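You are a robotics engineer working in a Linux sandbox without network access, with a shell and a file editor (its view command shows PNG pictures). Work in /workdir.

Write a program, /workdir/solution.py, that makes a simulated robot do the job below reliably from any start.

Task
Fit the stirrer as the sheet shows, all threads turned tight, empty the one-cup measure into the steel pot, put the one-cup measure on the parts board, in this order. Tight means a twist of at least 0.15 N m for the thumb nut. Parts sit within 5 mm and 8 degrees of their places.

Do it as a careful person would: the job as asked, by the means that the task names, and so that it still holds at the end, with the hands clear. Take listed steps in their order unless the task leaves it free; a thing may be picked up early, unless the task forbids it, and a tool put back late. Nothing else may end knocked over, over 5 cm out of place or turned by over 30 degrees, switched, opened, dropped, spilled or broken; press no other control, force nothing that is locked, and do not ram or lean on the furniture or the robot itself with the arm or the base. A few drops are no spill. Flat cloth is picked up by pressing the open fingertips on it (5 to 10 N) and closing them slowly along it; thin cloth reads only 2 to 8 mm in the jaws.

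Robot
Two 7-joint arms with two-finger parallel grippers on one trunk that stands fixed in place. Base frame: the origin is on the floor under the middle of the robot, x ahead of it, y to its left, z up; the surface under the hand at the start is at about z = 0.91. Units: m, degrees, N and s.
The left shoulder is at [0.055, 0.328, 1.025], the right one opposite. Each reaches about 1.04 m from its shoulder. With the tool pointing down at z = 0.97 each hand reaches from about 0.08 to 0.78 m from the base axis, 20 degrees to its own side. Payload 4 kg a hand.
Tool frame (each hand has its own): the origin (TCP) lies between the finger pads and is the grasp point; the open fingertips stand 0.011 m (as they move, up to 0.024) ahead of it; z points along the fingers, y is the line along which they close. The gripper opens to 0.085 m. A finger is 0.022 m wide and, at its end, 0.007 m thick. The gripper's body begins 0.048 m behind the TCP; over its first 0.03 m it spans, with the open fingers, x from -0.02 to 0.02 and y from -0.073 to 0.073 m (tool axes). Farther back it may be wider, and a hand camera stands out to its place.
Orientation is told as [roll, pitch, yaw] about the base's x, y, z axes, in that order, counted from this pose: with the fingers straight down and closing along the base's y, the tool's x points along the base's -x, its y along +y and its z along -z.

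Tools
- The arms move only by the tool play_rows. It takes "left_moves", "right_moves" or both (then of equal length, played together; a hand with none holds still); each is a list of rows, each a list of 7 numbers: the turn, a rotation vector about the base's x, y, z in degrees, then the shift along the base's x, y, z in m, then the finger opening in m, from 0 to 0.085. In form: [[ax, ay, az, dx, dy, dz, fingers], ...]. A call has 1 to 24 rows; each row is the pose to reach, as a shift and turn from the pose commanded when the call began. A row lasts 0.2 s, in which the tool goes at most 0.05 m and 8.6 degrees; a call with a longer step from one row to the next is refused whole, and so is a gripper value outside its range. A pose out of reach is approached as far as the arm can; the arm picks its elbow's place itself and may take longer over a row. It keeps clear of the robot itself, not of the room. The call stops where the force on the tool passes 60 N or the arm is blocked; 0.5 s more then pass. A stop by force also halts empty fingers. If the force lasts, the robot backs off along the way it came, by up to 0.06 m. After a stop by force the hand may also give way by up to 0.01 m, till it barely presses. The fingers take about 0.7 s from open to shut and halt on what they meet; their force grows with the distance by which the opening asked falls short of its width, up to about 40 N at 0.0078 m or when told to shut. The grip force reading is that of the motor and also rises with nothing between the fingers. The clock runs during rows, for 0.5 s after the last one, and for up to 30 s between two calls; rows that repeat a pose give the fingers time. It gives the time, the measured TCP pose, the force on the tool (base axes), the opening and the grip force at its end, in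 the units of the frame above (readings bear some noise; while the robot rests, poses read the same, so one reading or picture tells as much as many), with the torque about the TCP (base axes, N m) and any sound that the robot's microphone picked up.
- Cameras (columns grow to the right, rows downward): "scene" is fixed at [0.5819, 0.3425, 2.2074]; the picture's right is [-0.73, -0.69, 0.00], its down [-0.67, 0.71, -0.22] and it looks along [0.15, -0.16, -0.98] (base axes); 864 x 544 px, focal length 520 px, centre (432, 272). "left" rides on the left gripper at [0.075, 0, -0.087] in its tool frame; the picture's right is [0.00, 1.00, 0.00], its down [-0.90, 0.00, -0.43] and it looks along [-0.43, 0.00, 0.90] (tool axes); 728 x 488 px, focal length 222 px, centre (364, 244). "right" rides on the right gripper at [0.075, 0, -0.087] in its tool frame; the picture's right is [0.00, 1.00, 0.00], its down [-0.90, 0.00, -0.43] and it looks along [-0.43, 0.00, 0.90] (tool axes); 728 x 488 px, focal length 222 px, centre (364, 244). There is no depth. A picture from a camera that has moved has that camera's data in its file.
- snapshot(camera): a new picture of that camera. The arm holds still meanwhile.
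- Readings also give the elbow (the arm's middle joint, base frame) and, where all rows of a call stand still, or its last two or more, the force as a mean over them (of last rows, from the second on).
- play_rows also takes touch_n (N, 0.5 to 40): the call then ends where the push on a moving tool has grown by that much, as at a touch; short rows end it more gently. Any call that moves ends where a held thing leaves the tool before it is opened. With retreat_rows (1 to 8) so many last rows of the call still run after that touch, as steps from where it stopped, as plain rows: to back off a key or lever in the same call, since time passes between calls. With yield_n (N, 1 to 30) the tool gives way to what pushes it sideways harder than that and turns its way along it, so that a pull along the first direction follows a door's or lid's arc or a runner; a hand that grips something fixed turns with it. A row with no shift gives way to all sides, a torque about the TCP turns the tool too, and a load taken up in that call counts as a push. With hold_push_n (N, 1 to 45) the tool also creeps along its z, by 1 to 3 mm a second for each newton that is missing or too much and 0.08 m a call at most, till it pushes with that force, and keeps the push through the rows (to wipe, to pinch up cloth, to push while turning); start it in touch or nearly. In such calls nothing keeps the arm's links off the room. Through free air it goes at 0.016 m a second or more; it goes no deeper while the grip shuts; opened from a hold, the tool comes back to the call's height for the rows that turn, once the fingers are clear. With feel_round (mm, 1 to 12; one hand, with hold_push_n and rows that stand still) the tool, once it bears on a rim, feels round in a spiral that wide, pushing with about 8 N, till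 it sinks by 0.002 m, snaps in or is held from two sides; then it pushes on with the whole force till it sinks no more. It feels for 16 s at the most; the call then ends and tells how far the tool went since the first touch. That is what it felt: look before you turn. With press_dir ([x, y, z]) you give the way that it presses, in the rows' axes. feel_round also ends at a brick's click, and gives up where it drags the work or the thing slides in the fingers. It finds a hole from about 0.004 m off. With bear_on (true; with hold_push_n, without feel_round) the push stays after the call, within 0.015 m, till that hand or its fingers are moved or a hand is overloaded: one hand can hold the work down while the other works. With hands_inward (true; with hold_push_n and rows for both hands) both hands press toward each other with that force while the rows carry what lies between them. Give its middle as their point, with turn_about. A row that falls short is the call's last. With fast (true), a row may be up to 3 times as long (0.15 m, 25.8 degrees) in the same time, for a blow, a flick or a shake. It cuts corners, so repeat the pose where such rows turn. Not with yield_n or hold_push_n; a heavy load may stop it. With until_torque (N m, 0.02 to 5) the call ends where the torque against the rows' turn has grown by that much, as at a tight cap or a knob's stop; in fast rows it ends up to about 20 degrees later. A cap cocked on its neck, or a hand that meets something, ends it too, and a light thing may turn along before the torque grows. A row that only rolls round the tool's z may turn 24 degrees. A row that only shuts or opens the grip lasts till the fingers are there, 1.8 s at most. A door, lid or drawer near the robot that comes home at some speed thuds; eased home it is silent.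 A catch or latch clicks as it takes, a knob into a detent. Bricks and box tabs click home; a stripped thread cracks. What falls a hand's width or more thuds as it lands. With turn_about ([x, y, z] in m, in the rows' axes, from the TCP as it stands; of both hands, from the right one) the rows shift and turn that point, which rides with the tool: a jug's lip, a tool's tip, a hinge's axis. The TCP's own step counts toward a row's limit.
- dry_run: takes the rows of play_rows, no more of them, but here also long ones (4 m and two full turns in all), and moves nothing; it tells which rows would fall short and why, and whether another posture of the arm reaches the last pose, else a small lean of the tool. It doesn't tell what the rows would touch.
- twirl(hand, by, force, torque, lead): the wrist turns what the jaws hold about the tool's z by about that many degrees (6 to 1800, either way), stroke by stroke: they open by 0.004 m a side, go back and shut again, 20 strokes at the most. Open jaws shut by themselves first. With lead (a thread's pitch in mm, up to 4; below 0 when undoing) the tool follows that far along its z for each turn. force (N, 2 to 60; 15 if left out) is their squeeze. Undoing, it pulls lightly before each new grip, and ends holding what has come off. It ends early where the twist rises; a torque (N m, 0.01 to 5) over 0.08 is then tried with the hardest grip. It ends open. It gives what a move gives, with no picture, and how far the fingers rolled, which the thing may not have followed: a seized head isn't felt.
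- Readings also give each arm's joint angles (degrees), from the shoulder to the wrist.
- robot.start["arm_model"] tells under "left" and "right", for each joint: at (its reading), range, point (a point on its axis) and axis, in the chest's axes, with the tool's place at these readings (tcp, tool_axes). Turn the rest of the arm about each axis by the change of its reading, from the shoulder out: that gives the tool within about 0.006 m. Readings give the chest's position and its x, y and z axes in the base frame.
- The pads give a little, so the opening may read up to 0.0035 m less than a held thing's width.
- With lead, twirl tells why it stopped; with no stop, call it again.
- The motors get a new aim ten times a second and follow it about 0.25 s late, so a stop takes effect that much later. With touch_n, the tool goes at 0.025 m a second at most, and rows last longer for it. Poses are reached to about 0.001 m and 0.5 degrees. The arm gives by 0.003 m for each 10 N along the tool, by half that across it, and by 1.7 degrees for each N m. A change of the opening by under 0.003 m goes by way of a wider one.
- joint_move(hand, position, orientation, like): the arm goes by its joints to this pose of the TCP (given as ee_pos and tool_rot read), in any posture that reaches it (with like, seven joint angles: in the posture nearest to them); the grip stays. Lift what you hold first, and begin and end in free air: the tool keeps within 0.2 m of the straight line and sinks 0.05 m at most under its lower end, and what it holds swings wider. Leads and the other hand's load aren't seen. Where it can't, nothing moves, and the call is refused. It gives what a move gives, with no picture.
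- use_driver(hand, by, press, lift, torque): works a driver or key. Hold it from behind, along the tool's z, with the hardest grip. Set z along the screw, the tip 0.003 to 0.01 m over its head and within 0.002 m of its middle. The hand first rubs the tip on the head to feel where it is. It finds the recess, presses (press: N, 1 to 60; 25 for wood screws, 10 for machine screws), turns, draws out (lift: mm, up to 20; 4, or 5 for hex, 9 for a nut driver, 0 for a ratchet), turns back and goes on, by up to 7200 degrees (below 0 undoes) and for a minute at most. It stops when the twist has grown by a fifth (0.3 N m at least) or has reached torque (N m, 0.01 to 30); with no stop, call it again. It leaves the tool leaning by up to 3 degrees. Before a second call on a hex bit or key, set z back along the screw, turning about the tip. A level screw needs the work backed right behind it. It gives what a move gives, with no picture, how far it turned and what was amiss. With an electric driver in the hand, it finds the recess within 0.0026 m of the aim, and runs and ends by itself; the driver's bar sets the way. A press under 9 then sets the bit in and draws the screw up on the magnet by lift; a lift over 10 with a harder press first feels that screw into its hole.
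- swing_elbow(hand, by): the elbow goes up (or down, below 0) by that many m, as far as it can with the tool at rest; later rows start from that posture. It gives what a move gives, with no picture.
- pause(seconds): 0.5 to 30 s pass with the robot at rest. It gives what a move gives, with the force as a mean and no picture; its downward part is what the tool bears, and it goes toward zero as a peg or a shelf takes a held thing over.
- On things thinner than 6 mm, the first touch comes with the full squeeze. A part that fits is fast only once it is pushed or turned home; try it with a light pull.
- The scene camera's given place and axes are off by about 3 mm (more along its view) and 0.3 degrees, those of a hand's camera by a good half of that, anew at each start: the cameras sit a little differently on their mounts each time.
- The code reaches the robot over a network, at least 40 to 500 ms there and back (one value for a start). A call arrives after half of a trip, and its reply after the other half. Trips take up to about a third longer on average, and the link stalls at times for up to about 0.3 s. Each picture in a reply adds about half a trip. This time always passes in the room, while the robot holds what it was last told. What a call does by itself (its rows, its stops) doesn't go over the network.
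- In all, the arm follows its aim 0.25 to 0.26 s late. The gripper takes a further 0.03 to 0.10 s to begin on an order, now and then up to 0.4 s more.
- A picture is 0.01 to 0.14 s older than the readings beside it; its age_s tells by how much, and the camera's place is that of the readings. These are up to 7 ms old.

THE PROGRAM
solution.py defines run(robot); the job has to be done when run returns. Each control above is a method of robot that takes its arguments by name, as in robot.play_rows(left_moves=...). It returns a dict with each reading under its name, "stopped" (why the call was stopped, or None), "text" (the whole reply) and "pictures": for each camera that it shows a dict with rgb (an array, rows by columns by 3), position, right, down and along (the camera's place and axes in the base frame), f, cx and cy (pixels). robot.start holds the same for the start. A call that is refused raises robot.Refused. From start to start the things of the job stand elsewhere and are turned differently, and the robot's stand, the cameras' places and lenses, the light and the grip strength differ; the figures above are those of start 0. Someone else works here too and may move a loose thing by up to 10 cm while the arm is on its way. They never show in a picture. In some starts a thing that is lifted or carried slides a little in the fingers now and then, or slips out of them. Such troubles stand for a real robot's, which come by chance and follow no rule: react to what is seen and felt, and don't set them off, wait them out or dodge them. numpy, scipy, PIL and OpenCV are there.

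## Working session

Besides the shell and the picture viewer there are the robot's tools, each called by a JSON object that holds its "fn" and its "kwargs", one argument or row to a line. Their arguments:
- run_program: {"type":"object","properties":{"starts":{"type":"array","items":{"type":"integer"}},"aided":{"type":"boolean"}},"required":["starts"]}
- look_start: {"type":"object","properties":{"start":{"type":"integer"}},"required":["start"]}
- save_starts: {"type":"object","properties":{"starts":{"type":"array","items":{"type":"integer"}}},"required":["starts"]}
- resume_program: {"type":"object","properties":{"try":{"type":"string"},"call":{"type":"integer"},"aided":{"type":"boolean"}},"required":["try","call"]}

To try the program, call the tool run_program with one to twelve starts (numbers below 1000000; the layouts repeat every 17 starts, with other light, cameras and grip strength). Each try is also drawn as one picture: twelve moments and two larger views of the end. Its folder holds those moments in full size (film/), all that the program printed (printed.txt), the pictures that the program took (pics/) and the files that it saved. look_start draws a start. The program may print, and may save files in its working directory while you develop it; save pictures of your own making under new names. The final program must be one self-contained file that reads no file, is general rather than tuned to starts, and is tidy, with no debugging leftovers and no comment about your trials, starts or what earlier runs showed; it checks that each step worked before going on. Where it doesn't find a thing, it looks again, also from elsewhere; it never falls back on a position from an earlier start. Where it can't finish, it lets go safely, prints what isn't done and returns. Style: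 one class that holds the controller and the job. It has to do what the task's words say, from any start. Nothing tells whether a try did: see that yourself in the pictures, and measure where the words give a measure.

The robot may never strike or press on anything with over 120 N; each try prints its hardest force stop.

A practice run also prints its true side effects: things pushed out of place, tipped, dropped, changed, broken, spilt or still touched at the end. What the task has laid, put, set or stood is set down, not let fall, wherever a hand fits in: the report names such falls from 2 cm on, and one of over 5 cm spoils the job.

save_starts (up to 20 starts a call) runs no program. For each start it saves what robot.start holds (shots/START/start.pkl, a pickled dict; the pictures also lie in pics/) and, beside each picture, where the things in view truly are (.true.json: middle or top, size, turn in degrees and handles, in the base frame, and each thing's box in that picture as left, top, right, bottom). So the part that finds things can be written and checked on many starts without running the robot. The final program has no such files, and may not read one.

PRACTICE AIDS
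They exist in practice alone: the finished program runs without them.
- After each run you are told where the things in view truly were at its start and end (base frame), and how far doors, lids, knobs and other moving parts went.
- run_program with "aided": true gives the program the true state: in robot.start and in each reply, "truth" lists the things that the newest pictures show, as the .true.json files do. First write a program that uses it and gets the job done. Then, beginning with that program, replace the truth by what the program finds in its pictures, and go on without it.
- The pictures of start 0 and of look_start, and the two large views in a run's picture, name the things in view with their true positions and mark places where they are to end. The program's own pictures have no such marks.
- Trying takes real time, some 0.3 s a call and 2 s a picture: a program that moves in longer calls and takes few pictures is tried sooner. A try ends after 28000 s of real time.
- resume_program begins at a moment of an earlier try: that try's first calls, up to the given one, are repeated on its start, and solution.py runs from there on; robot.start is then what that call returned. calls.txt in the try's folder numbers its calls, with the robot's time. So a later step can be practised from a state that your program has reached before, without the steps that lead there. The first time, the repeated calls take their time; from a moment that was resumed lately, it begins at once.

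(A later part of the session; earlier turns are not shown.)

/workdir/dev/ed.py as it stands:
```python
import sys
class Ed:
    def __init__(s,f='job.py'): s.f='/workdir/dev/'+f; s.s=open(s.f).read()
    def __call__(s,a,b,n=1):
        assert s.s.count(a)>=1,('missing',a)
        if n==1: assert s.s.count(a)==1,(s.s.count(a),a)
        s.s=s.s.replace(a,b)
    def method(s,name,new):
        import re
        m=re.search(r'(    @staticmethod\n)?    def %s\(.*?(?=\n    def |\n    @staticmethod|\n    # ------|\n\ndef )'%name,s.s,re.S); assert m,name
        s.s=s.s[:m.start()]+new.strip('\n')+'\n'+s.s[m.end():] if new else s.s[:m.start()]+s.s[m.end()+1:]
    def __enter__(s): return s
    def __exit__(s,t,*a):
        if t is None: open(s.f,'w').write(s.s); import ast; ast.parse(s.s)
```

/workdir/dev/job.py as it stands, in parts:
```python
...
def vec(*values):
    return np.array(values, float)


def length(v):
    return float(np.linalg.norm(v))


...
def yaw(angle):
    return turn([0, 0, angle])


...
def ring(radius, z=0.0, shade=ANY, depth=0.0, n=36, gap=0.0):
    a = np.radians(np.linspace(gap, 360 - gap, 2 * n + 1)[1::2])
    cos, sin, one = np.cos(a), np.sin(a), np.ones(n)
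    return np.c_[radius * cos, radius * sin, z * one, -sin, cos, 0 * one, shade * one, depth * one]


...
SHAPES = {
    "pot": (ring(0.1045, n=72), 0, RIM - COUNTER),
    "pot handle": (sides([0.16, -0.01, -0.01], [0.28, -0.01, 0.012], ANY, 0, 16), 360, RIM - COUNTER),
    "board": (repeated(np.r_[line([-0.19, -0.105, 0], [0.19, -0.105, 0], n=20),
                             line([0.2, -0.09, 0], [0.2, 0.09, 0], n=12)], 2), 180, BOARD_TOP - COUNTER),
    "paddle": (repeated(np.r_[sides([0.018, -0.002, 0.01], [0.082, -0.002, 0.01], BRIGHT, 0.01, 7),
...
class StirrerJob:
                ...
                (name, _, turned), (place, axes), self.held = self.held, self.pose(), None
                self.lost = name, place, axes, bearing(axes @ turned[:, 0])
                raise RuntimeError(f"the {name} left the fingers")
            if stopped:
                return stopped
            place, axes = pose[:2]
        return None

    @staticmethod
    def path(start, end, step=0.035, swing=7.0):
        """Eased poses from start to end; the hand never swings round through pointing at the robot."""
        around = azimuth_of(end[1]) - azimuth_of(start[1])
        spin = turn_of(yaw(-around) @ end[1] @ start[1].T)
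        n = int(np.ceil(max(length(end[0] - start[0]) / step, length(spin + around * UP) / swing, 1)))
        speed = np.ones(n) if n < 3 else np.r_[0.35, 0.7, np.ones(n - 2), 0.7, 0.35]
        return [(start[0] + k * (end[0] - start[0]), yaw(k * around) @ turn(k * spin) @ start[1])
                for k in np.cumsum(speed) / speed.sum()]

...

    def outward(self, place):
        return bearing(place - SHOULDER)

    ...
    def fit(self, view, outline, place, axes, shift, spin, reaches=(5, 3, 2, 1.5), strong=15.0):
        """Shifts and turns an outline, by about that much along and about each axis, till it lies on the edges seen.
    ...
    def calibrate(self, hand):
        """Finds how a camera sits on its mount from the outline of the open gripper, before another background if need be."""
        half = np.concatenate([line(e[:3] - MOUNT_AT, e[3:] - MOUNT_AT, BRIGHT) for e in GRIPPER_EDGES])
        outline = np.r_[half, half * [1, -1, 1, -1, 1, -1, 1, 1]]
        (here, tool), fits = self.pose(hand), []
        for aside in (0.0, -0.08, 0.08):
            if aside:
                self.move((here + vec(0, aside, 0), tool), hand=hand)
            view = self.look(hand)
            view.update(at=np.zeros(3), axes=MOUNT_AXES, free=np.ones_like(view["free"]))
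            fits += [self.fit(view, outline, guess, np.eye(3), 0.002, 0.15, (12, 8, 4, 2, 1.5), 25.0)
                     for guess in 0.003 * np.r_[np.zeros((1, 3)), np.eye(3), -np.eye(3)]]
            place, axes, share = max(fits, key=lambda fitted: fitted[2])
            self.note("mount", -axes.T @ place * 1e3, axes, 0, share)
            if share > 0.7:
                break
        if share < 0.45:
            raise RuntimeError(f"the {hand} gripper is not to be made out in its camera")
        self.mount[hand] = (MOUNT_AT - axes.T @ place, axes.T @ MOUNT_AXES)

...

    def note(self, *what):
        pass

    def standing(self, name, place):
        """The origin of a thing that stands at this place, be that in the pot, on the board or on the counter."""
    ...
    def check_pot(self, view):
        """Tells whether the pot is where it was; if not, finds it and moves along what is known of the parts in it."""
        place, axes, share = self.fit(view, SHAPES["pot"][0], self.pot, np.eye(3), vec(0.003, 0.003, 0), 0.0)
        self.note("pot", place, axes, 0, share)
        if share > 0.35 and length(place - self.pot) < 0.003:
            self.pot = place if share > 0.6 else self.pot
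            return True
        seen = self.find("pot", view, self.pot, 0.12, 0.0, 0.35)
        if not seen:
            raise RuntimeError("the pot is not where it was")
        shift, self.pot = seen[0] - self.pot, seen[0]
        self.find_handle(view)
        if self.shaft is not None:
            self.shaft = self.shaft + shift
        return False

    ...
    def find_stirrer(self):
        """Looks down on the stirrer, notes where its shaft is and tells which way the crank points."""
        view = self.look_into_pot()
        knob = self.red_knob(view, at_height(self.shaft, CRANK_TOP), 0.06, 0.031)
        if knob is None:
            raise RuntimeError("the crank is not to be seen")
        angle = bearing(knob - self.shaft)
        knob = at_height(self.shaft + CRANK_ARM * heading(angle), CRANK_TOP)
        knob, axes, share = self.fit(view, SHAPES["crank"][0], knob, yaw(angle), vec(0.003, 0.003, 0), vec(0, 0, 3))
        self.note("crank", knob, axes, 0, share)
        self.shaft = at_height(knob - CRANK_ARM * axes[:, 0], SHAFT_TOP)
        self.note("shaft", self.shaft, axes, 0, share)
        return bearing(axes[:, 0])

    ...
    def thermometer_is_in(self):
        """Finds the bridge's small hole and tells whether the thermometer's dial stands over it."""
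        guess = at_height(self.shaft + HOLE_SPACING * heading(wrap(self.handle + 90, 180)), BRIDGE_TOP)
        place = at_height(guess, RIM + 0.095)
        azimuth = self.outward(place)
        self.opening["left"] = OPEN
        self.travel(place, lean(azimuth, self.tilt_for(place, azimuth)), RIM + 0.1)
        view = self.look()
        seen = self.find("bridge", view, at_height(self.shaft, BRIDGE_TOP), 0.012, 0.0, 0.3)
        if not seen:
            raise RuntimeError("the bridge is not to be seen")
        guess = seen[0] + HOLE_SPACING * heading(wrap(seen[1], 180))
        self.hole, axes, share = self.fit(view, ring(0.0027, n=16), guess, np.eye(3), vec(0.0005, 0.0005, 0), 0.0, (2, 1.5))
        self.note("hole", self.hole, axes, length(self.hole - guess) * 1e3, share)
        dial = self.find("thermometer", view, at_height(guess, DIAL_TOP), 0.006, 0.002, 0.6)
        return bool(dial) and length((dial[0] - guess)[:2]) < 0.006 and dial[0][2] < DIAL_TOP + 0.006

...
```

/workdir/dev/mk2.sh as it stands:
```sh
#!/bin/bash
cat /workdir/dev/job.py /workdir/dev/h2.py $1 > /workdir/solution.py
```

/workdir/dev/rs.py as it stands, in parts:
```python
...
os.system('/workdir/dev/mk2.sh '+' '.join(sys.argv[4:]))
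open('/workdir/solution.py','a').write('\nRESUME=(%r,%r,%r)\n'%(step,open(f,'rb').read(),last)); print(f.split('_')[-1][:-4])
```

```bash
cd /workdir/dev; for r in 215 212; do grep "LAID\|END\|!!" /workdir/runs/046_start$r/log.txt; done; sed -n '/== LAY/,$p' /workdir/runs/046_start216/log.txt | sed 's/  */ /g; s/\[ /[/g' | cut -c1-220 | grep -v PIC
```

```text
== LAID TRUE [0.5264 0.1511] y-10 tl87 z0.915-0.946
== END TRUE [0.7937 0.256 ] y-62 tl15 z1.050-1.110
== LAID TRUE [ 0.4384 -0.1395] y-71 tl87 z0.915-0.946
== END TRUE [0.741  0.0571] y-61 tl15 z1.049-1.110
== LAY
 #54 move<travel<spot<ready_crank t131 [0.3667 -0.1279 1.2196] az-18.6 tl30.1 F [0.8, 0.8, -0.2] T -0.01 w 0.0853
 > crank [0.4185 -0.1648 0.926 ] y-80.7 tl0.0 sc0.85 sh0.97 TRUE [0.4169 -0.1644] y-80 tl0 z0.918-0.962
 #56 move<travel<grasp t134 [0.4158 -0.1642 1.0697] az-10.7 tl20.2 F [-0.8, -0.1, 0.4] T 0.02 w 0.0853
 > crank [0.4178 -0.1646 0.926 ] y-80.5 tl0.0 sc0.90 sh0.83 TRUE [0.4169 -0.1644] y-80 tl0 z0.918-0.962
 #58 move<grasp t135 [0.4155 -0.1642 1.0605] az-10.7 tl19.7 F [-0.3, -0.4, -0.5] T 0.0 w 0.0453
 #59 grasp t140 [0.4148 -0.1644 0.9628] az-10.2 tl20.1 F [-0.3, -0.2, -0.2] T -0.02 w 0.0453
 > crank [0.4174 -0.1645 0.926 ] y-80.9 tl0.0 sc0.58 sh0.70 TRUE [0.4169 -0.1644] y-80 tl0 z0.918-0.962
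 #61 move<grasp t141 [0.4149 -0.1644 0.9638] az-10.2 tl20.1 F [0.1, 0.0, -0.1] T 0.01 w 0.0453
 #62 fingers<close_on<grasp t142 [0.4153 -0.1645 0.9637] az-10.7 tl19.8 F [-0.8, 0.0, -0.4] T 0.03 w 0.0234
 #63 move<travel<set_down t146 [0.4611 -0.0256 0.9873] az-59.4 tl20.0 F [-0.2, 0.2, 0.4] T 0.01 w 0.0001 stopped in row 14 the held thing left the tool; the commanded pose is now the measured one
```

```bash
cd /workdir/runs; grep -H "held thing left\|w 0.0 \|w 0.0$\|w 0.000[0-9]" 0[2-4]*/log.txt | grep -v "fingers<\|#115" | sed 's/  */ /g; s/\[ /[/g; s/ F \[.*\] T [-0-9.]*//; s/\/log.txt//' | cut -c1-140 | awk -F: '!s[$1]++'
```

```text
022_start0: #13 play l t 640.3 [0.4012, 0.2911, 1.0184] [-24.2, 48.2, 69.7][0.0, 0.01, -0.02] w 0.0001 29.1 q [19, 41, 84, 117, -59, 117, -1
032_start109: #215 move<travel<put_cup t590 [0.3753 0.0671 0.9877] az-65.2 tl54.9 w 0.0001
033_start109: #1 press<twist_up_to<tighten_nut t270 [0.6721 0.2346 0.9912] az-114.1 tl25.8 w 0.0001
034_start103: #942 twist_nut<twist_nut<twist_up_to<tighten_nut t1193 [0.7669 0.2498 1.1046] az-9.8 tl41.5 w 0.0
034_start110: #951 twist_nut<twist_nut<twist_up_to<tighten_nut t1329 [0.7178 0.0983 1.1066] az-29.1 tl41.9 w 0.0001
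034_start117: #49 move<rise<pick<fit_bridge t115 [0.6387 -0.2275 0.9829] az-88.3 tl50.1 w 0.0
034_start118: #64 move<rise<pick<fit_crank t131 [0.5007 -0.1194 0.9919] az8.3 tl51.9 w 0.0
035_start118: #279 move<travel<put_cup t604 [0.5253 0.0266 0.9949] az-64.6 tl56.3 w 0.0
035_start122: #532 move<travel<put_back t990 [0.6476 -0.0165 1.1967] az-16.6 tl39.9 w 0.0 heard: thud stopped in row 13 the held thing left 
035_start131: #244 lower<fit_thermometer t515 [0.7879 0.2377 1.1341] az-12.0 tl47.6 w 0.0 stopped in row 12 the held thing left the tool; th
036_start123: #42 rise<pick<pick<fit_bridge t98 [0.4929 -0.1784 0.9841] az-86.3 tl40.0 w 0.0001 stopped in row 6 the held thing left the too
038_start117: #283 move<travel<spot<seek t689 [0.5085 -0.0887 1.2099] az-6.7 tl39.8 w 0.0 heard: thud stopped in row 18 the held thing left 
043_start218: #73 move<travel t170 [0.511 -0.1627 0.9909] az-100.8 tl39.0 w 0.0 stopped in row 8 the held thing left the tool; the commanded
046_start216: #63 move<travel<set_down t146 [0.4611 -0.0256 0.9873] az-59.4 tl20.0 w 0.0001 stopped in row 14 the held thing left the tool; 
```

```bash
cd /workdir/dev; python - <<'EOF'
from ed import *
with Ed() as rep:
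    rep('''        knob, axes, share = self.fit(view, SHAPES["crank"][0], knob, yaw(angle), vec(0.003, 0.003, 0), vec(0, 0, 3))
        self.note("crank", knob, axes, 0, share)
''','''        knob, axes, _ = self.fit(view, SHAPES["crank"][0], knob, yaw(angle), vec(0.003, 0.003, 0), vec(0, 0, 3))
        self.note("crank", knob, axes, 0, _)
''')
    rep('self.note("shaft", self.shaft, axes, 0, share)','self.note("shaft", self.shaft, axes, 0, _)')
    rep('''        self.hole, axes, share = self.fit(view, ring(0.0027, n=16), guess, np.eye(3), vec(0.0005, 0.0005, 0), 0.0, (2, 1.5))
        self.note("hole", self.hole, axes, length(self.hole - guess) * 1e3, share)
''','''        self.hole = self.fit(view, ring(0.0027, n=16), guess, np.eye(3), vec(0.0005, 0.0005, 0), 0.0, (2, 1.5))[0]
        self.note("hole", self.hole, np.eye(3), length(self.hole - guess) * 1e3, 0)
''')
    rep('''        place, axes, share = self.fit(view, SHAPES["pot"][0], self.pot, np.eye(3), vec(0.003, 0.003, 0), 0.0)
        self.note("pot", place, axes, 0, share)
''','''        place, _, share = self.fit(view, SHAPES["pot"][0], self.pot, np.eye(3), vec(0.003, 0.003, 0), 0.0)
        self.note("pot", place, _, 0, share)
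''')
EOF
cat > mk3.py <<'EOF'
import re,ast
s=open('/workdir/dev/job.py').read()
s=s.replace('    def note(self, *what):\n        pass\n\n','')
s=''.join(l for l in s.splitlines(True) if 'self.note(' not in l)
ast.parse(s); assert 'note(' not in s
open('/workdir/solution.py','w').write(s)
print(len(s.splitlines()),'lines; longest',max(map(len,s.splitlines())))
t=ast.parse(s)
names=[n.name for n in ast.walk(t) if isinstance(n,ast.FunctionDef)]+[x.id for n in t.body if isinstance(n,ast.Assign) for tg in n.targets for x in ast.walk(tg) if isinstance(x,ast.Name)]
print('used once:',[n for n in names if len(re.findall(r'\b%s\b'%n,s))<2])
for f in ast.walk(t):
    if isinstance(f,ast.FunctionDef):
        st={x.id for x in ast.walk(f) if isinstance(x,ast.Name) and isinstance(x.ctx,ast.Store)}|{a.arg for a in f.args.args}
        ld={x.id for x in ast.walk(f) if isinstance(x,ast.Name) and isinstance(x.ctx,ast.Load)}
        if st-ld-{'_'}: print('unused in',f.name,st-ld-{'_'})
EOF
python mk3.py; awk 'length>120' /workdir/solution.py | wc -l; python -m pyflakes /workdir/solution.py 2>&1 | head -5
```

```text
1094 lines; longest 129
used once: ['__init__']
unused in outward {'self'}
18
python3.13: No module named pyflakes
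```

```bash
cd /workdir/dev; python - <<'EOF'
from ed import *
with Ed() as rep:
    rep('''    def outward(self, place):''','''    @staticmethod
    def outward(place):''')
EOF
python mk3.py; cp job.py job_047.py; cp /workdir/solution.py sol_047.py
```

```text
1095 lines; longest 129
used once: ['__init__']
```

{"fn": "run_program", "kwargs": {
  "starts": [233,234,235,236,237,238,239,240,241,242]
}}

```text
start 233: the program ran to its end; ended at 700 s after 263 calls; force stops 0; side effects: none; picture: runs/047_start233/film.png
truly, at the start (base frame, m): stirring paddle middle [0.461, -0.002, 0.992], turned -43.0 degrees; stirrer bridge middle [0.536, -0.197, 0.934], turned -88.0 degrees; crank arm middle [0.413, -0.142, 0.94], turned -80.0 degrees; milk thermometer middle [0.441, -0.294, 0.98], turned -88.0 degrees; thumb nut middle [0.432, -0.223, 0.926], turned -88.0 degrees; one-cup measure middle [0.441, 0.224, 0.936], turned -10.0 degrees; steel pot middle [0.761, 0.116, 1.0], turned -64.0 degrees; parts board top [0.465, -0.127, 0.918], turned -88.0 degrees; parts board middle [0.465, -0.127, 0.939], turned -88.0 degrees; kitchen scale tare button middle [0.624, 0.43, 0.929], slid to -0.0 (shut 0.0, open 0.002); glass measuring jug middle [0.707, -0.273, 0.968], turned -78.0 degrees; top left drawer unit drawer middle [0.572, 0.272, 0.779], slid to 0.0 (shut 0.0, open 0.475); short wooden spoon middle [0.71, 0.362, 0.918], turned 0.0 degrees; kitchen scale middle [0.71, 0.485, 0.919], turned -90.0 degrees; black pot trivet middle [0.72, 0.2, 0.919], turned -90.0 degrees
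truly, at the end (base frame, m): stirring paddle middle [0.72, 0.199, 1.007], turned -63.0 degrees; stirrer bridge middle [0.72, 0.198, 1.046], turned 27.0 degrees; crank arm middle [0.731, 0.179, 1.085], turned -63.0 degrees; milk thermometer middle [0.79, 0.235, 1.014], turned -42.0 degrees; thumb nut middle [0.72, 0.199, 1.079], turned -14.0 degrees; one-cup measure middle [0.44, -0.014, 0.944], turned 106.0 degrees; steel pot middle [0.762, 0.115, 1.0], turned -64.0 degrees; parts board top [0.465, -0.127, 0.918], turned -88.0 degrees; parts board middle [0.465, -0.127, 0.939], turned -88.0 degrees; orange bottle cap middle [0.743, -0.677, 1.085], turned 178.0 degrees; small milk bottle middle [0.743, -0.677, 1.0], turned 178.0 degrees; orange bottle cap middle [0.79, -0.616, 1.085], turned -128.0 degrees; milk bottle cap middle [0.799, -0.148, 1.158], turned -90.0 degrees; lid middle [0.703, -0.935, 1.141], turned -152.0 degrees; glass milk bottle middle [0.799, -0.148, 1.036], turned -90.0 degrees; small milk bottle middle [0.79, -0.616, 1.0], turned -128.0 degrees
truly, parts that move: kitchen scale tare button slides from 0 (shut) to 2 (open) mm: -0 at the start, -0 to -0 on the way, -0 at the end; top left drawer unit drawer slides from 0 (shut) to 475 (open) mm: 0 at the start, 0 to 0 on the way, 0 at the end; dial turns from 0 (shut) to 355 (open) degrees: 0 at the start, 0 to 0 on the way, 0 at the end
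Done.

start 234: the program ran to its end; ended at 680 s after 264 calls; force stops 0; side effects: none; picture: runs/047_start234/film.png
truly, at the start (base frame, m): stirring paddle middle [0.458, 0.064, 0.992], turned -46.0 degrees; stirrer bridge middle [0.525, -0.134, 0.934], turned -91.0 degrees; crank arm middle [0.404, -0.073, 0.94], turned -83.0 degrees; milk thermometer middle [0.425, -0.227, 0.98], turned -91.0 degrees; thumb nut middle [0.42, -0.155, 0.926], turned -91.0 degrees; one-cup measure middle [0.5, 0.33, 0.936], turned 89.0 degrees; steel pot middle [0.761, 0.166, 1.0], turned -64.0 degrees; parts board top [0.456, -0.061, 0.918], turned -91.0 degrees; parts board middle [0.456, -0.061, 0.939], turned -91.0 degrees; kitchen scale tare button middle [0.624, 0.48, 0.929], slid to -0.0 (shut 0.0, open 0.002); glass measuring jug middle [0.707, -0.223, 0.968], turned -78.0 degrees; top left drawer unit drawer middle [0.572, 0.322, 0.779], slid to 0.0 (shut 0.0, open 0.475); black pot trivet middle [0.72, 0.25, 0.919], turned -90.0 degrees; short wooden spoon middle [0.71, 0.412, 0.918], turned 0.0 degrees; kitchen scale middle [0.71, 0.535, 0.919], turned -90.0 degrees
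truly, at the end (base frame, m): stirring paddle middle [0.72, 0.251, 1.007], turned -63.0 degrees; stirrer bridge middle [0.721, 0.25, 1.046], turned 27.0 degrees; crank arm middle [0.731, 0.23, 1.085], turned -63.0 degrees; milk thermometer middle [0.792, 0.287, 1.014], turned -43.0 degrees; thumb nut middle [0.72, 0.251, 1.079], turned -8.0 degrees; one-cup measure middle [0.434, 0.045, 0.944], turned 104.0 degrees; steel pot middle [0.762, 0.165, 1.0], turned -64.0 degrees; parts board top [0.456, -0.061, 0.918], turned -91.0 degrees; parts board middle [0.456, -0.061, 0.939], turned -91.0 degrees; orange bottle cap middle [0.743, -0.627, 1.085], turned 178.0 degrees; lid middle [0.703, -0.885, 1.141], turned -152.0 degrees; small milk bottle middle [0.743, -0.627, 1.0], turned 178.0 degrees; orange bottle cap middle [0.79, -0.566, 1.085], turned -128.0 degrees; milk bottle cap middle [0.799, -0.098, 1.158], turned -90.0 degrees; cream carton middle [0.703, -0.885, 1.026], turned -152.0 degrees; glass milk bottle middle [0.799, -0.098, 1.036], turned -90.0 degrees
truly, parts that move: kitchen scale tare button slides from 0 (shut) to 2 (open) mm: -0 at the start, -0 to -0 on the way, -0 at the end; top left drawer unit drawer slides from 0 (shut) to 475 (open) mm: 0 at the start, 0 to 0 on the way, 0 at the end; dial turns from 0 (shut) to 355 (open) degrees: 0 at the start, 0 to 0 on the way, 0 at the end
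Done.

start 235: the program ran to its end; ended at 635 s after 251 calls; force stops 0; side effects: none; picture: runs/047_start235/film.png
truly, at the start (base frame, m): stirring paddle middle [0.511, -0.099, 0.992], turned -46.0 degrees; stirrer bridge middle [0.576, -0.298, 0.934], turned -91.0 degrees; crank arm middle [0.455, -0.236, 0.94], turned -83.0 degrees; milk thermometer middle [0.475, -0.39, 0.98], turned -91.0 degrees; thumb nut middle [0.47, -0.318, 0.926], turned -91.0 degrees; one-cup measure middle [0.53, 0.211, 0.936], turned -120.0 degrees; steel pot middle [0.811, 0.016, 1.0], turned -64.0 degrees; parts board top [0.508, -0.224, 0.918], turned -91.0 degrees; parts board middle [0.508, -0.224, 0.939], turned -91.0 degrees; kitchen scale tare button middle [0.674, 0.33, 0.929], slid to -0.0 (shut 0.0, open 0.002); cooker oven dial middle [0.39, 0.58, 0.833], turned to 0.0 degrees (shut 0.0, open 260.0); glass measuring jug middle [0.757, -0.373, 0.968], turned -78.0 degrees; kitchen scale middle [0.76, 0.385, 0.919], turned -90.0 degrees
truly, at the end (base frame, m): stirring paddle middle [0.772, 0.101, 1.007], turned -63.0 degrees; stirrer bridge middle [0.772, 0.101, 1.046], turned 27.0 degrees; crank arm middle [0.782, 0.08, 1.085], turned -64.0 degrees; milk thermometer middle [0.843, 0.137, 1.014], turned -55.0 degrees; thumb nut middle [0.772, 0.101, 1.079], turned -22.0 degrees; one-cup measure middle [0.495, -0.125, 0.944], turned 103.0 degrees; steel pot middle [0.811, 0.015, 1.0], turned -64.0 degrees; parts board top [0.508, -0.224, 0.918], turned -91.0 degrees; parts board middle [0.508, -0.224, 0.939], turned -91.0 degrees; milk bottle cap middle [0.849, -0.248, 1.158], turned -90.0 degrees; glass milk bottle middle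 [0.849, -0.248, 1.036], turned -90.0 degrees; orange bottle cap middle [0.793, -0.777, 1.085], turned 178.0 degrees; short whisk middle [0.87, -0.122, 0.937], turned 2.0 degrees; glass measuring jug middle [0.757, -0.373, 0.968], turned -78.0 degrees; orange bottle cap middle [0.84, -0.716, 1.085], turned -128.0 degrees; small milk bottle middle [0.793, -0.777, 1.0], turned 178.0 degrees
truly, parts that move: kitchen scale tare button slides from 0 (shut) to 2 (open) mm: -0 at the start, -0 to -0 on the way, -0 at the end; cooker oven dial turns from 0 (shut) to 260 (open) degrees: 0 at the start, 0 to 0 on the way, 0 at the end; top left drawer unit drawer slides from 0 (shut) to 475 (open) mm: 0 at the start, 0 to 0 on the way, 0 at the end; dial turns from 0 (shut) to 355 (open) degrees: 0 at the start, 0 to 0 on the way, 0 at the end
Done.

start 236: the program ran to its end; ended at 637 s after 273 calls; force stops 0; side effects: none; picture: runs/047_start236/film.png
truly, at the start (base frame, m): stirring paddle middle [0.562, -0.033, 0.992], turned -43.0 degrees; stirrer bridge middle [0.638, -0.228, 0.934], turned -88.0 degrees; crank arm middle [0.514, -0.173, 0.94], turned -80.0 degrees; milk thermometer middle [0.542, -0.326, 0.98], turned -88.0 degrees; thumb nut middle [0.534, -0.254, 0.926], turned -88.0 degrees; one-cup measure middle [0.552, 0.246, 0.936], turned -134.0 degrees; steel pot middle [0.861, 0.066, 1.0], turned -64.0 degrees; parts board top [0.566, -0.158, 0.918], turned -88.0 degrees; parts board middle [0.566, -0.158, 0.939], turned -88.0 degrees; kitchen scale tare button middle [0.724, 0.38, 0.929], slid to -0.0 (shut 0.0, open 0.002); cooker oven dial middle [0.44, 0.63, 0.833], turned to 0.0 degrees (shut 0.0, open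 260.0)
truly, at the end (base frame, m): stirring paddle middle [0.823, 0.149, 1.007], turned -64.0 degrees; stirrer bridge middle [0.824, 0.149, 1.046], turned 26.0 degrees; crank arm middle [0.833, 0.128, 1.085], turned -64.0 degrees; milk thermometer middle [0.895, 0.185, 1.014], turned -43.0 degrees; thumb nut middle [0.823, 0.149, 1.079], turned -46.0 degrees; one-cup measure middle [0.555, -0.068, 0.944], turned 105.0 degrees; steel pot middle [0.861, 0.066, 1.0], turned -64.0 degrees; parts board top [0.566, -0.158, 0.918], turned -88.0 degrees; parts board middle [0.566, -0.158, 0.939], turned -88.0 degrees; milk bottle cap middle [0.899, -0.198, 1.158], turned -90.0 degrees; glass milk bottle middle [0.899, -0.198, 1.036], turned -90.0 degrees; short whisk middle [0.92, -0.072, 0.937], turned 2.0 degrees; glass measuring jug middle [0.807, -0.323, 0.968], turned -78.0 degrees; orange bottle cap middle [0.843, -0.727, 1.085], turned 178.0 degrees
truly, parts that move: kitchen scale tare button slides from 0 (shut) to 2 (open) mm: -0 at the start, -0 to -0 on the way, -0 at the end; cooker oven dial turns from 0 (shut) to 260 (open) degrees: 0 at the start, 0 to 0 on the way, 0 at the end; dial turns from 0 (shut) to 355 (open) degrees: 0 at the start, 0 to 0 on the way, 0 at the end; top left drawer unit drawer slides from 0 (shut) to 475 (open) mm: 0 at the start, 0 to 0 on the way, 0 at the end; left base cupboard door turns from 0 (shut) to 108 (open) degrees: 0 at the start, 0 to 0 on the way, 0 at the end; second left drawer unit drawer slides from 0 (shut) to 475 (open) mm: 0 at the start, 0 to 0 on the way, 0 at the end
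Trouble: the nut is not where it was.
Done.

start 237: the program ran to its end; ended at 714 s after 270 calls; force stops 0; side effects: none; picture: runs/047_start237/film.png
truly, at the start (base frame, m): stirring paddle middle [0.553, 0.043, 0.992], turned -45.0 degrees; stirrer bridge middle [0.625, -0.153, 0.934], turned -90.0 degrees; crank arm middle [0.503, -0.095, 0.94], turned -82.0 degrees; milk thermometer middle [0.527, -0.248, 0.98], turned -90.0 degrees; thumb nut middle [0.52, -0.177, 0.926], turned -90.0 degrees; one-cup measure middle [0.555, 0.357, 0.936], turned -129.0 degrees; steel pot middle [0.861, 0.166, 1.0], turned -64.0 degrees; parts board top [0.554, -0.082, 0.918], turned -90.0 degrees; parts board middle [0.554, -0.082, 0.939], turned -90.0 degrees; kitchen scale tare button middle [0.724, 0.48, 0.929], slid to -0.0 (shut 0.0, open 0.002)
truly, at the end (base frame, m): stirring paddle middle [0.82, 0.251, 1.007], turned -63.0 degrees; stirrer bridge middle [0.821, 0.251, 1.046], turned 27.0 degrees; crank arm middle [0.831, 0.231, 1.085], turned -63.0 degrees; milk thermometer middle [0.892, 0.288, 1.014], turned -42.0 degrees; thumb nut middle [0.82, 0.251, 1.079], turned -14.0 degrees; one-cup measure middle [0.542, 0.011, 0.944], turned 105.0 degrees; steel pot middle [0.861, 0.165, 1.0], turned -64.0 degrees; parts board top [0.554, -0.082, 0.918], turned -90.0 degrees; parts board middle [0.554, -0.082, 0.939], turned -90.0 degrees; milk bottle cap middle [0.899, -0.098, 1.158], turned -90.0 degrees; glass milk bottle middle [0.899, -0.098, 1.036], turned -90.0 degrees; short whisk middle [0.92, 0.028, 0.937], turned 2.0 degrees; glass measuring jug middle [0.807, -0.223, 0.968], turned -78.0 degrees; orange bottle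 cap middle [0.843, -0.627, 1.085], turned 178.0 degrees
truly, parts that move: kitchen scale tare button slides from 0 (shut) to 2 (open) mm: -0 at the start, -0 to -0 on the way, -0 at the end; dial turns from 0 (shut) to 355 (open) degrees: 0 at the start, 0 to 0 on the way, 0 at the end; top left drawer unit drawer slides from 0 (shut) to 475 (open) mm: 0 at the start, 0 to 0 on the way, 0 at the end; second left drawer unit drawer slides from 0 (shut) to 475 (open) mm: 0 at the start, 0 to 0 on the way, 0 at the end; cooker oven dial turns from 0 (shut) to 260 (open) degrees: 0 at the start, 0 to 0 on the way, 0 at the end
Done.

start 238: the program ran to its end; ended at 644 s after 271 calls; force stops 0; side effects: none; picture: runs/047_start238/film.png
truly, at the start (base frame, m): stirring paddle middle [0.516, -0.01, 0.992], turned -48.0 degrees; stirrer bridge middle [0.576, -0.21, 0.934], turned -93.0 degrees; crank arm middle [0.458, -0.146, 0.94], turned -85.0 degrees; milk thermometer middle [0.474, -0.3, 0.98], turned -93.0 degrees; thumb nut middle [0.471, -0.228, 0.926], turned -93.0 degrees; one-cup measure middle [0.479, 0.244, 0.936], turned 26.0 degrees; steel pot middle [0.811, 0.066, 1.0], turned -64.0 degrees; parts board top [0.51, -0.135, 0.918], turned -93.0 degrees; parts board middle [0.51, -0.135, 0.939], turned -93.0 degrees; kitchen scale tare button middle [0.674, 0.38, 0.929], slid to -0.0 (shut 0.0, open 0.002); cooker oven dial middle [0.39, 0.63, 0.833], turned to 0.0 degrees (shut 0.0, open 260.0); glass measuring jug middle [0.757, -0.323, 0.968], turned -78.0 degrees; top left drawer unit drawer middle [0.622, 0.222, 0.779], slid to 0.0 (shut 0.0, open 0.475); kitchen scale middle [0.76, 0.435, 0.919], turned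 -90.0 degrees
truly, at the end (base frame, m): stirrer bridge middle [0.772, 0.149, 1.046], turned 26.0 degrees; crank arm middle [0.781, 0.128, 1.085], turned -65.0 degrees; milk thermometer middle [0.844, 0.184, 1.014], turned -53.0 degrees; thumb nut middle [0.771, 0.149, 1.079], turned -23.0 degrees; one-cup measure middle [0.5, -0.042, 0.944], turned 103.0 degrees; steel pot middle [0.811, 0.065, 1.0], turned -64.0 degrees; parts board top [0.51, -0.135, 0.918], turned -93.0 degrees; parts board middle [0.51, -0.135, 0.939], turned -93.0 degrees; orange bottle cap middle [0.793, -0.727, 1.085], turned 178.0 degrees; milk bottle cap middle [0.849, -0.198, 1.158], turned -90.0 degrees; short whisk middle [0.87, -0.072, 0.937], turned 2.0 degrees; glass milk bottle middle [0.849, -0.198, 1.036], turned -90.0 degrees; small milk bottle middle [0.793, -0.727, 1.0], turned 178.0 degrees; orange bottle cap middle [0.84, -0.666, 1.085], turned -128.0 degrees; glass measuring jug middle [0.757, -0.323, 0.968], turned -78.0 degrees
truly, parts that move: kitchen scale tare button slides from 0 (shut) to 2 (open) mm: -0 at the start, -0 to -0 on the way, -0 at the end; cooker oven dial turns from 0 (shut) to 260 (open) degrees: 0 at the start, 0 to 0 on the way, 0 at the end; top left drawer unit drawer slides from 0 (shut) to 475 (open) mm: 0 at the start, 0 to 0 on the way, 0 at the end; dial turns from 0 (shut) to 355 (open) degrees: 0 at the start, 0 to 0 on the way, 0 at the end
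Done.

start 239: the program ran to its end; ended at 645 s after 275 calls; force stops 0; side effects: none; picture: runs/047_start239/film.png
truly, at the start (base frame, m): stirring paddle middle [0.522, 0.064, 0.992], turned -45.0 degrees; stirrer bridge middle [0.593, -0.133, 0.934], turned -90.0 degrees; crank arm middle [0.471, -0.075, 0.94], turned -82.0 degrees; milk thermometer middle [0.495, -0.228, 0.98], turned -90.0 degrees; thumb nut middle [0.488, -0.157, 0.926], turned -90.0 degrees; one-cup measure middle [0.497, 0.315, 0.936], turned -14.0 degrees; steel pot middle [0.811, 0.166, 1.0], turned -64.0 degrees; parts board top [0.523, -0.061, 0.918], turned -90.0 degrees; parts board middle [0.523, -0.061, 0.939], turned -90.0 degrees; kitchen scale tare button middle [0.674, 0.48, 0.929], slid to -0.0 (shut 0.0, open 0.002); top left drawer unit drawer middle [0.622, 0.322, 0.779], slid to 0.0 (shut 0.0, open 0.475); glass measuring jug middle [0.757, -0.223, 0.968], turned -78.0 degrees
truly, at the end (base frame, m): stirring paddle middle [0.772, 0.25, 1.007], turned -62.0 degrees; stirrer bridge middle [0.773, 0.251, 1.046], turned 27.0 degrees; crank arm middle [0.783, 0.23, 1.085], turned -63.0 degrees; milk thermometer middle [0.844, 0.287, 1.014], turned -43.0 degrees; thumb nut middle [0.772, 0.25, 1.079], turned -9.0 degrees; one-cup measure middle [0.519, 0.035, 0.944], turned 105.0 degrees; steel pot middle [0.812, 0.165, 1.0], turned -64.0 degrees; parts board middle [0.523, -0.061, 0.939], turned -90.0 degrees; milk bottle cap middle [0.849, -0.098, 1.158], turned -90.0 degrees; orange bottle cap middle [0.793, -0.627, 1.085], turned 178.0 degrees; glass milk bottle middle [0.849, -0.098, 1.036], turned -90.0 degrees; short whisk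 middle [0.87, 0.028, 0.937], turned 2.0 degrees; lid middle [0.753, -0.885, 1.141], turned -152.0 degrees; glass measuring jug middle [0.757, -0.223, 0.968], turned -78.0 degrees; small milk bottle middle [0.793, -0.627, 1.0], turned 178.0 degrees; orange bottle cap middle [0.84, -0.566, 1.085], turned -128.0 degrees
truly, parts that move: kitchen scale tare button slides from 0 (shut) to 2 (open) mm: -0 at the start, -0 to -0 on the way, -0 at the end; top left drawer unit drawer slides from 0 (shut) to 475 (open) mm: 0 at the start, 0 to 0 on the way, 0 at the end; dial turns from 0 (shut) to 355 (open) degrees: 0 at the start, 0 to 0 on the way, 0 at the end; cooker oven dial turns from 0 (shut) to 260 (open) degrees: 0 at the start, 0 to 0 on the way, 0 at the end
Done.

start 240: the program ran to its end; ended at 709 s after 274 calls; force stops 0; side effects: none; picture: runs/047_start240/film.png
truly, at the start (base frame, m): stirring paddle middle [0.563, -0.041, 0.992], turned -46.0 degrees; stirrer bridge middle [0.628, -0.239, 0.934], turned -91.0 degrees; crank arm middle [0.508, -0.178, 0.94], turned -83.0 degrees; milk thermometer middle [0.528, -0.332, 0.98], turned -91.0 degrees; thumb nut middle [0.523, -0.26, 0.926], turned -91.0 degrees; one-cup measure middle [0.565, 0.212, 0.936], turned 77.0 degrees; steel pot middle [0.861, 0.066, 1.0], turned -64.0 degrees; parts board top [0.56, -0.166, 0.918], turned -91.0 degrees; parts board middle [0.56, -0.166, 0.939], turned -91.0 degrees; kitchen scale tare button middle [0.724, 0.38, 0.929], slid to -0.0 (shut 0.0, open 0.002); cooker oven dial middle [0.44, 0.63, 0.833], turned to 0.0 degrees (shut 0.0, open 260.0)
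truly, at the end (base frame, m): stirring paddle middle [0.82, 0.152, 1.007], turned -62.0 degrees; stirrer bridge middle [0.821, 0.151, 1.046], turned 26.0 degrees; crank arm middle [0.831, 0.131, 1.085], turned -61.0 degrees; milk thermometer middle [0.893, 0.187, 1.014], turned -51.0 degrees; thumb nut middle [0.82, 0.152, 1.079], turned -14.0 degrees; one-cup measure middle [0.545, -0.057, 0.944], turned 105.0 degrees; steel pot middle [0.861, 0.065, 1.0], turned -64.0 degrees; parts board top [0.56, -0.166, 0.918], turned -91.0 degrees; parts board middle [0.56, -0.166, 0.939], turned -91.0 degrees; milk bottle cap middle [0.899, -0.198, 1.158], turned -90.0 degrees; glass milk bottle middle [0.899, -0.198, 1.036], turned -90.0 degrees; short whisk middle [0.92, -0.072, 0.937], turned 2.0 degrees; glass measuring jug middle [0.807, -0.323, 0.968], turned -78.0 degrees; orange bottle cap middle [0.843, -0.727, 1.085], turned 178.0 degrees
truly, parts that move: kitchen scale tare button slides from 0 (shut) to 2 (open) mm: -0 at the start, -0 to -0 on the way, -0 at the end; cooker oven dial turns from 0 (shut) to 260 (open) degrees: 0 at the start, 0 to 0 on the way, 0 at the end; dial turns from 0 (shut) to 355 (open) degrees: 0 at the start, 0 to 0 on the way, 0 at the end; top left drawer unit drawer slides from 0 (shut) to 475 (open) mm: 0 at the start, 0 to 0 on the way, 0 at the end; second left drawer unit drawer slides from 0 (shut) to 475 (open) mm: 0 at the start, 0 to 0 on the way, 0 at the end
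Done.

start 241: the program ran to its end; ended at 469 s after 197 calls; force stops 0; side effects: stir crank is still touched; picture: runs/047_start241/film.png
truly, at the start (base frame, m): stirring paddle middle [0.512, -0.023, 0.992], turned -43.0 degrees; stirrer bridge middle [0.588, -0.218, 0.934], turned -88.0 degrees; crank arm middle [0.465, -0.163, 0.94], turned -80.0 degrees; milk thermometer middle [0.492, -0.315, 0.98], turned -88.0 degrees; thumb nut middle [0.484, -0.244, 0.926], turned -88.0 degrees; one-cup measure middle [0.497, 0.212, 0.936], turned 174.0 degrees; steel pot middle [0.811, 0.066, 1.0], turned -64.0 degrees; parts board top [0.516, -0.148, 0.918], turned -88.0 degrees; parts board middle [0.516, -0.148, 0.939], turned -88.0 degrees; kitchen scale tare button middle [0.674, 0.38, 0.929], slid to -0.0 (shut 0.0, open 0.002); cooker oven dial middle [0.39, 0.63, 0.833], turned to 0.0 degrees (shut 0.0, open 260.0); glass measuring jug middle [0.757, -0.323, 0.968], turned -78.0 degrees; top left drawer unit drawer middle [0.622, 0.222, 0.779], slid to 0.0 (shut 0.0, open 0.475); kitchen scale middle [0.76, 0.435, 0.919], turned -90.0 degrees
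truly, at the end (base frame, m): stirring paddle middle [0.763, 0.15, 1.007], turned -58.0 degrees; stirrer bridge middle [0.762, 0.151, 1.046], turned 28.0 degrees; crank arm middle [0.126, 0.022, 0.151], turned 71.0 degrees; milk thermometer middle [0.492, -0.315, 0.98], turned -88.0 degrees; thumb nut middle [0.484, -0.244, 0.926], turned -88.0 degrees; one-cup measure middle [0.497, 0.212, 0.936], turned 174.0 degrees; steel pot middle [0.81, 0.069, 1.0], turned -61.0 degrees; parts board top [0.516, -0.148, 0.918], turned -88.0 degrees; parts board middle [0.516, -0.148, 0.939], turned -88.0 degrees; orange bottle cap middle [0.793, -0.727, 1.085], turned 178.0 degrees; small milk bottle middle [0.793, -0.727, 1.0], turned 178.0 degrees; orange bottle cap middle [0.84, -0.666, 1.085], turned -128.0 degrees
truly, parts that move: kitchen scale tare button slides from 0 (shut) to 2 (open) mm: -0 at the start, -0 to -0 on the way, -0 at the end; cooker oven dial turns from 0 (shut) to 260 (open) degrees: 0 at the start, 0 to 0 on the way, 0 at the end; top left drawer unit drawer slides from 0 (shut) to 475 (open) mm: 0 at the start, 0 to 0 on the way, 0 at the end; dial turns from 0 (shut) to 355 (open) degrees: 0 at the start, 0 to 0 on the way, 0 at the end
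Trouble: the bridge did not go down over the shaft.
Trouble: the crank does not go into its place.
Trouble: the crank left the fingers.
Trouble: the fallen crank is not where it was.
Trouble: the fallen crank is not where it was.
Not done: put the crank on; start the thumb nut; run the nut down; set the crank square on the shaft; tighten the nut; centre the stirrer; put the thermometer in; empty the measure into the pot; put the measure on the parts board.

start 242: the program ran to its end; ended at 646 s after 283 calls; force stops 0; side effects: none; picture: runs/047_start242/film.png
truly, at the start (base frame, m): stirring paddle middle [0.412, 0.014, 0.992], turned -42.0 degrees; stirrer bridge middle [0.494, -0.179, 0.934], turned -87.0 degrees; crank arm middle [0.369, -0.128, 0.94], turned -79.0 degrees; milk thermometer middle [0.401, -0.279, 0.98], turned -87.0 degrees; thumb nut middle [0.391, -0.208, 0.926], turned -87.0 degrees; one-cup measure middle [0.396, 0.307, 0.936], turned 159.0 degrees; steel pot middle [0.711, 0.116, 1.0], turned -64.0 degrees; parts board top [0.42, -0.111, 0.918], turned -87.0 degrees; kitchen scale tare button middle [0.574, 0.43, 0.929], slid to -0.0 (shut 0.0, open 0.002); parts board middle [0.42, -0.111, 0.939], turned -87.0 degrees; glass measuring jug middle [0.657, -0.273, 0.968], turned -78.0 degrees; short wooden spoon middle [0.66, 0.362, 0.918], turned 0.0 degrees; kitchen scale middle [0.66, 0.485, 0.919], turned -90.0 degrees; black pot trivet middle [0.67, 0.2, 0.919], turned -90.0 degrees; top left drawer unit drawer middle [0.522, 0.272, 0.779], slid to 0.0 (shut 0.0, open 0.475); milk bottle cap middle [0.749, -0.148, 1.158], turned -90.0 degrees
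truly, at the end (base frame, m): stirring paddle middle [0.671, 0.2, 1.007], turned -62.0 degrees; stirrer bridge middle [0.671, 0.2, 1.046], turned 26.0 degrees; crank arm middle [0.681, 0.179, 1.085], turned -63.0 degrees; milk thermometer middle [0.742, 0.234, 1.014], turned -43.0 degrees; thumb nut middle [0.671, 0.2, 1.079], turned -11.0 degrees; one-cup measure middle [0.387, -0.004, 0.944], turned 101.0 degrees; steel pot middle [0.712, 0.115, 1.0], turned -64.0 degrees; parts board top [0.42, -0.111, 0.918], turned -87.0 degrees; parts board middle [0.42, -0.111, 0.939], turned -87.0 degrees; orange bottle cap middle [0.693, -0.677, 1.085], turned 178.0 degrees; orange bottle cap middle [0.74, -0.616, 1.085], turned -128.0 degrees; small milk bottle middle [0.693, -0.677, 1.0], turned 178.0 degrees; small milk bottle middle [0.74, -0.616, 1.0], turned -128.0 degrees; lid middle [0.653, -0.935, 1.141], turned -152.0 degrees; milk bottle cap middle [0.749, -0.148, 1.158], turned -90.0 degrees; cream carton middle [0.653, -0.935, 1.026], turned -152.0 degrees
truly, parts that move: kitchen scale tare button slides from 0 (shut) to 2 (open) mm: -0 at the start, -0 to -0 on the way, -0 at the end; top left drawer unit drawer slides from 0 (shut) to 475 (open) mm: 0 at the start, 0 to 0 on the way, 0 at the end; dial turns from 0 (shut) to 355 (open) degrees: 0 at the start, 0 to 0 on the way, 0 at the end; cooker oven dial turns from 0 (shut) to 260 (open) degrees: 0 at the start, 0 to 0 on the way, 0 at the end
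Done.
```

```bash
cd /workdir/runs/047_start241; ls; ls pics | head -80 | tr '\n' ' '; sed -n '28,110p' calls.txt | cut -c1-200
```

```text
calls.txt
film
film.png
pics
printed.txt
solution.py
000_left.json 000_left.png 000_right.json 000_right.png 000_scene.json 000_scene.png 007_left.json 007_left.png 010_left.json 010_left.png 011_right.json 011_right.png 012_left.json 012_left.png 015_left.json 015_left.png 018_left.json 018_left.png 020_left.json 020_left.png 024_left.json 024_left.png 032_left.json 032_left.png 043_left.json 043_left.png 045_left.json 045_left.png 049_left.json 049_left.png 053_left.json 053_left.png 061_left.json 061_left.png 080_left.json 080_left.png 083_left.json 083_left.png 085_left.json 085_left.png 089_left.json 089_left.png 096_left.json 096_left.png 107_left.json 107_left.png 109_left.json 109_left.png 112_left.json 112_left.png 115_left.json 115_left.png 122_left.json 122_left.png 124_left.json 124_left.png 187_left.json 187_left.png 190_left.json 190_left.png 192_left.json 192_left.png 195_left.json 195_left.png 204_left.json 204_left.png 206_left.json 206_left.png 208_left.json 208_left.png 210_left.json 210_left.png 212_left.json 212_left.png 215_left.json 215_left.png 217_left.json 217_left.png 221_left.json 221_left.png 28 73.2 s play_rows
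29 74.7 s play_rows
30 77.1 s play_rows
31 79.2 s play_rows
32 79.5 s snapshot
33 84.2 s play_rows
34 84.5 s snapshot
35 91.7 s play_rows
36 92.0 s snapshot
37 95.3 s play_rows
38 100.5 s play_rows
39 100.8 s snapshot
40 102.3 s play_rows
41 104.3 s play_rows
42 106.3 s play_rows
43 112.1 s play_rows
44 114.1 s play_rows
45 114.5 s snapshot
46 115.9 s play_rows
47 117.8 s play_rows
48 119.6 s play_rows
49 125.2 s play_rows
50 128.5 s play_rows
51 145.9 s play_rows
52 147.9 s play_rows
53 153.6 s play_rows
54 156.6 s play_rows
55 161.1 s play_rows
56 163.2 s play_rows
57 164.4 s play_rows
58 166.6 s play_rows
59 171.9 s play_rows
60 172.2 s snapshot
61 176.9 s play_rows
62 177.2 s snapshot
63 184.2 s play_rows
64 184.5 s snapshot
65 187.8 s play_rows
66 193.1 s play_rows
67 193.4 s snapshot
68 194.8 s play_rows
69 196.3 s play_rows
70 198.4 s play_rows
71 204.2 s play_rows
72 206.3 s play_rows
73 206.6 s snapshot
74 208.2 s play_rows
75 210.1 s play_rows
76 215.7 s play_rows
77 217.7 s play_rows
78 236.1 s play_rows
79 238.0 s play_rows
80 240.2 s play_rows
81 243.7 s play_rows
82 244.0 s snapshot
83 248.6 s play_rows
84 248.9 s snapshot
85 252.4 s play_rows
86 252.8 s snapshot
87 254.2 s play_rows
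88 259.1 s play_rows
89 259.4 s snapshot
90 260.8 s play_rows
91 262.3 s play_rows
92 264.4 s play_rows
93 270.0 s play_rows
94 272.3 s play_rows
95 272.6 s snapshot
96 274.6 s play_rows
97 274.9 s snapshot
98 276.3 s play_rows
99 278.6 s play_rows
100 279.9 s play_rows
101 281.1 s play_rows
102 282.9 s play_rows
103 284.8 s play_rows
104 287.3 s play_rows
105 288.5 s play_rows
106 289.8 s play_rows
107 291.6 s play_rows
108 294.0 s play_rows
109 295.2 s play_rows
110 296.6 s play_rows
```

View /workdir/runs/047_start241/film.png

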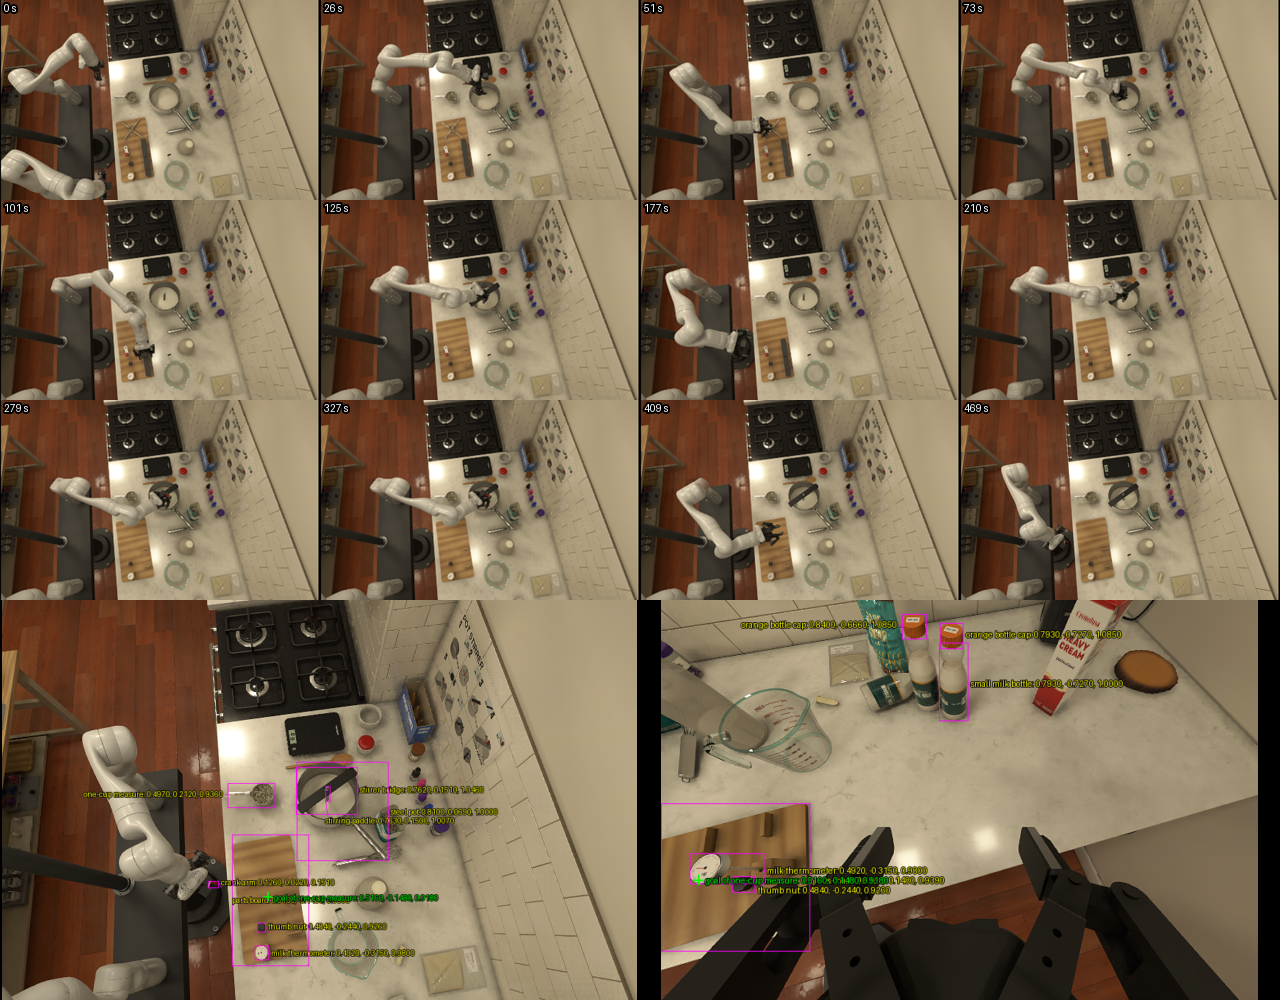

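```bash
cd /workdir/dev; ./mk2.sh; cd /workdir/runs/047_start241; python - <<'EOF'
from PIL import Image
import numpy as np
ims=[np.asarray(Image.open('pics/%s_left.png'%p).convert('RGB')) for p in ('010','043','061','124')]
Image.fromarray(np.vstack([np.hstack(ims[:2]),np.hstack(ims[2:])])).save('/tmp/a.png')
EOF
```

```text
(no output)
```

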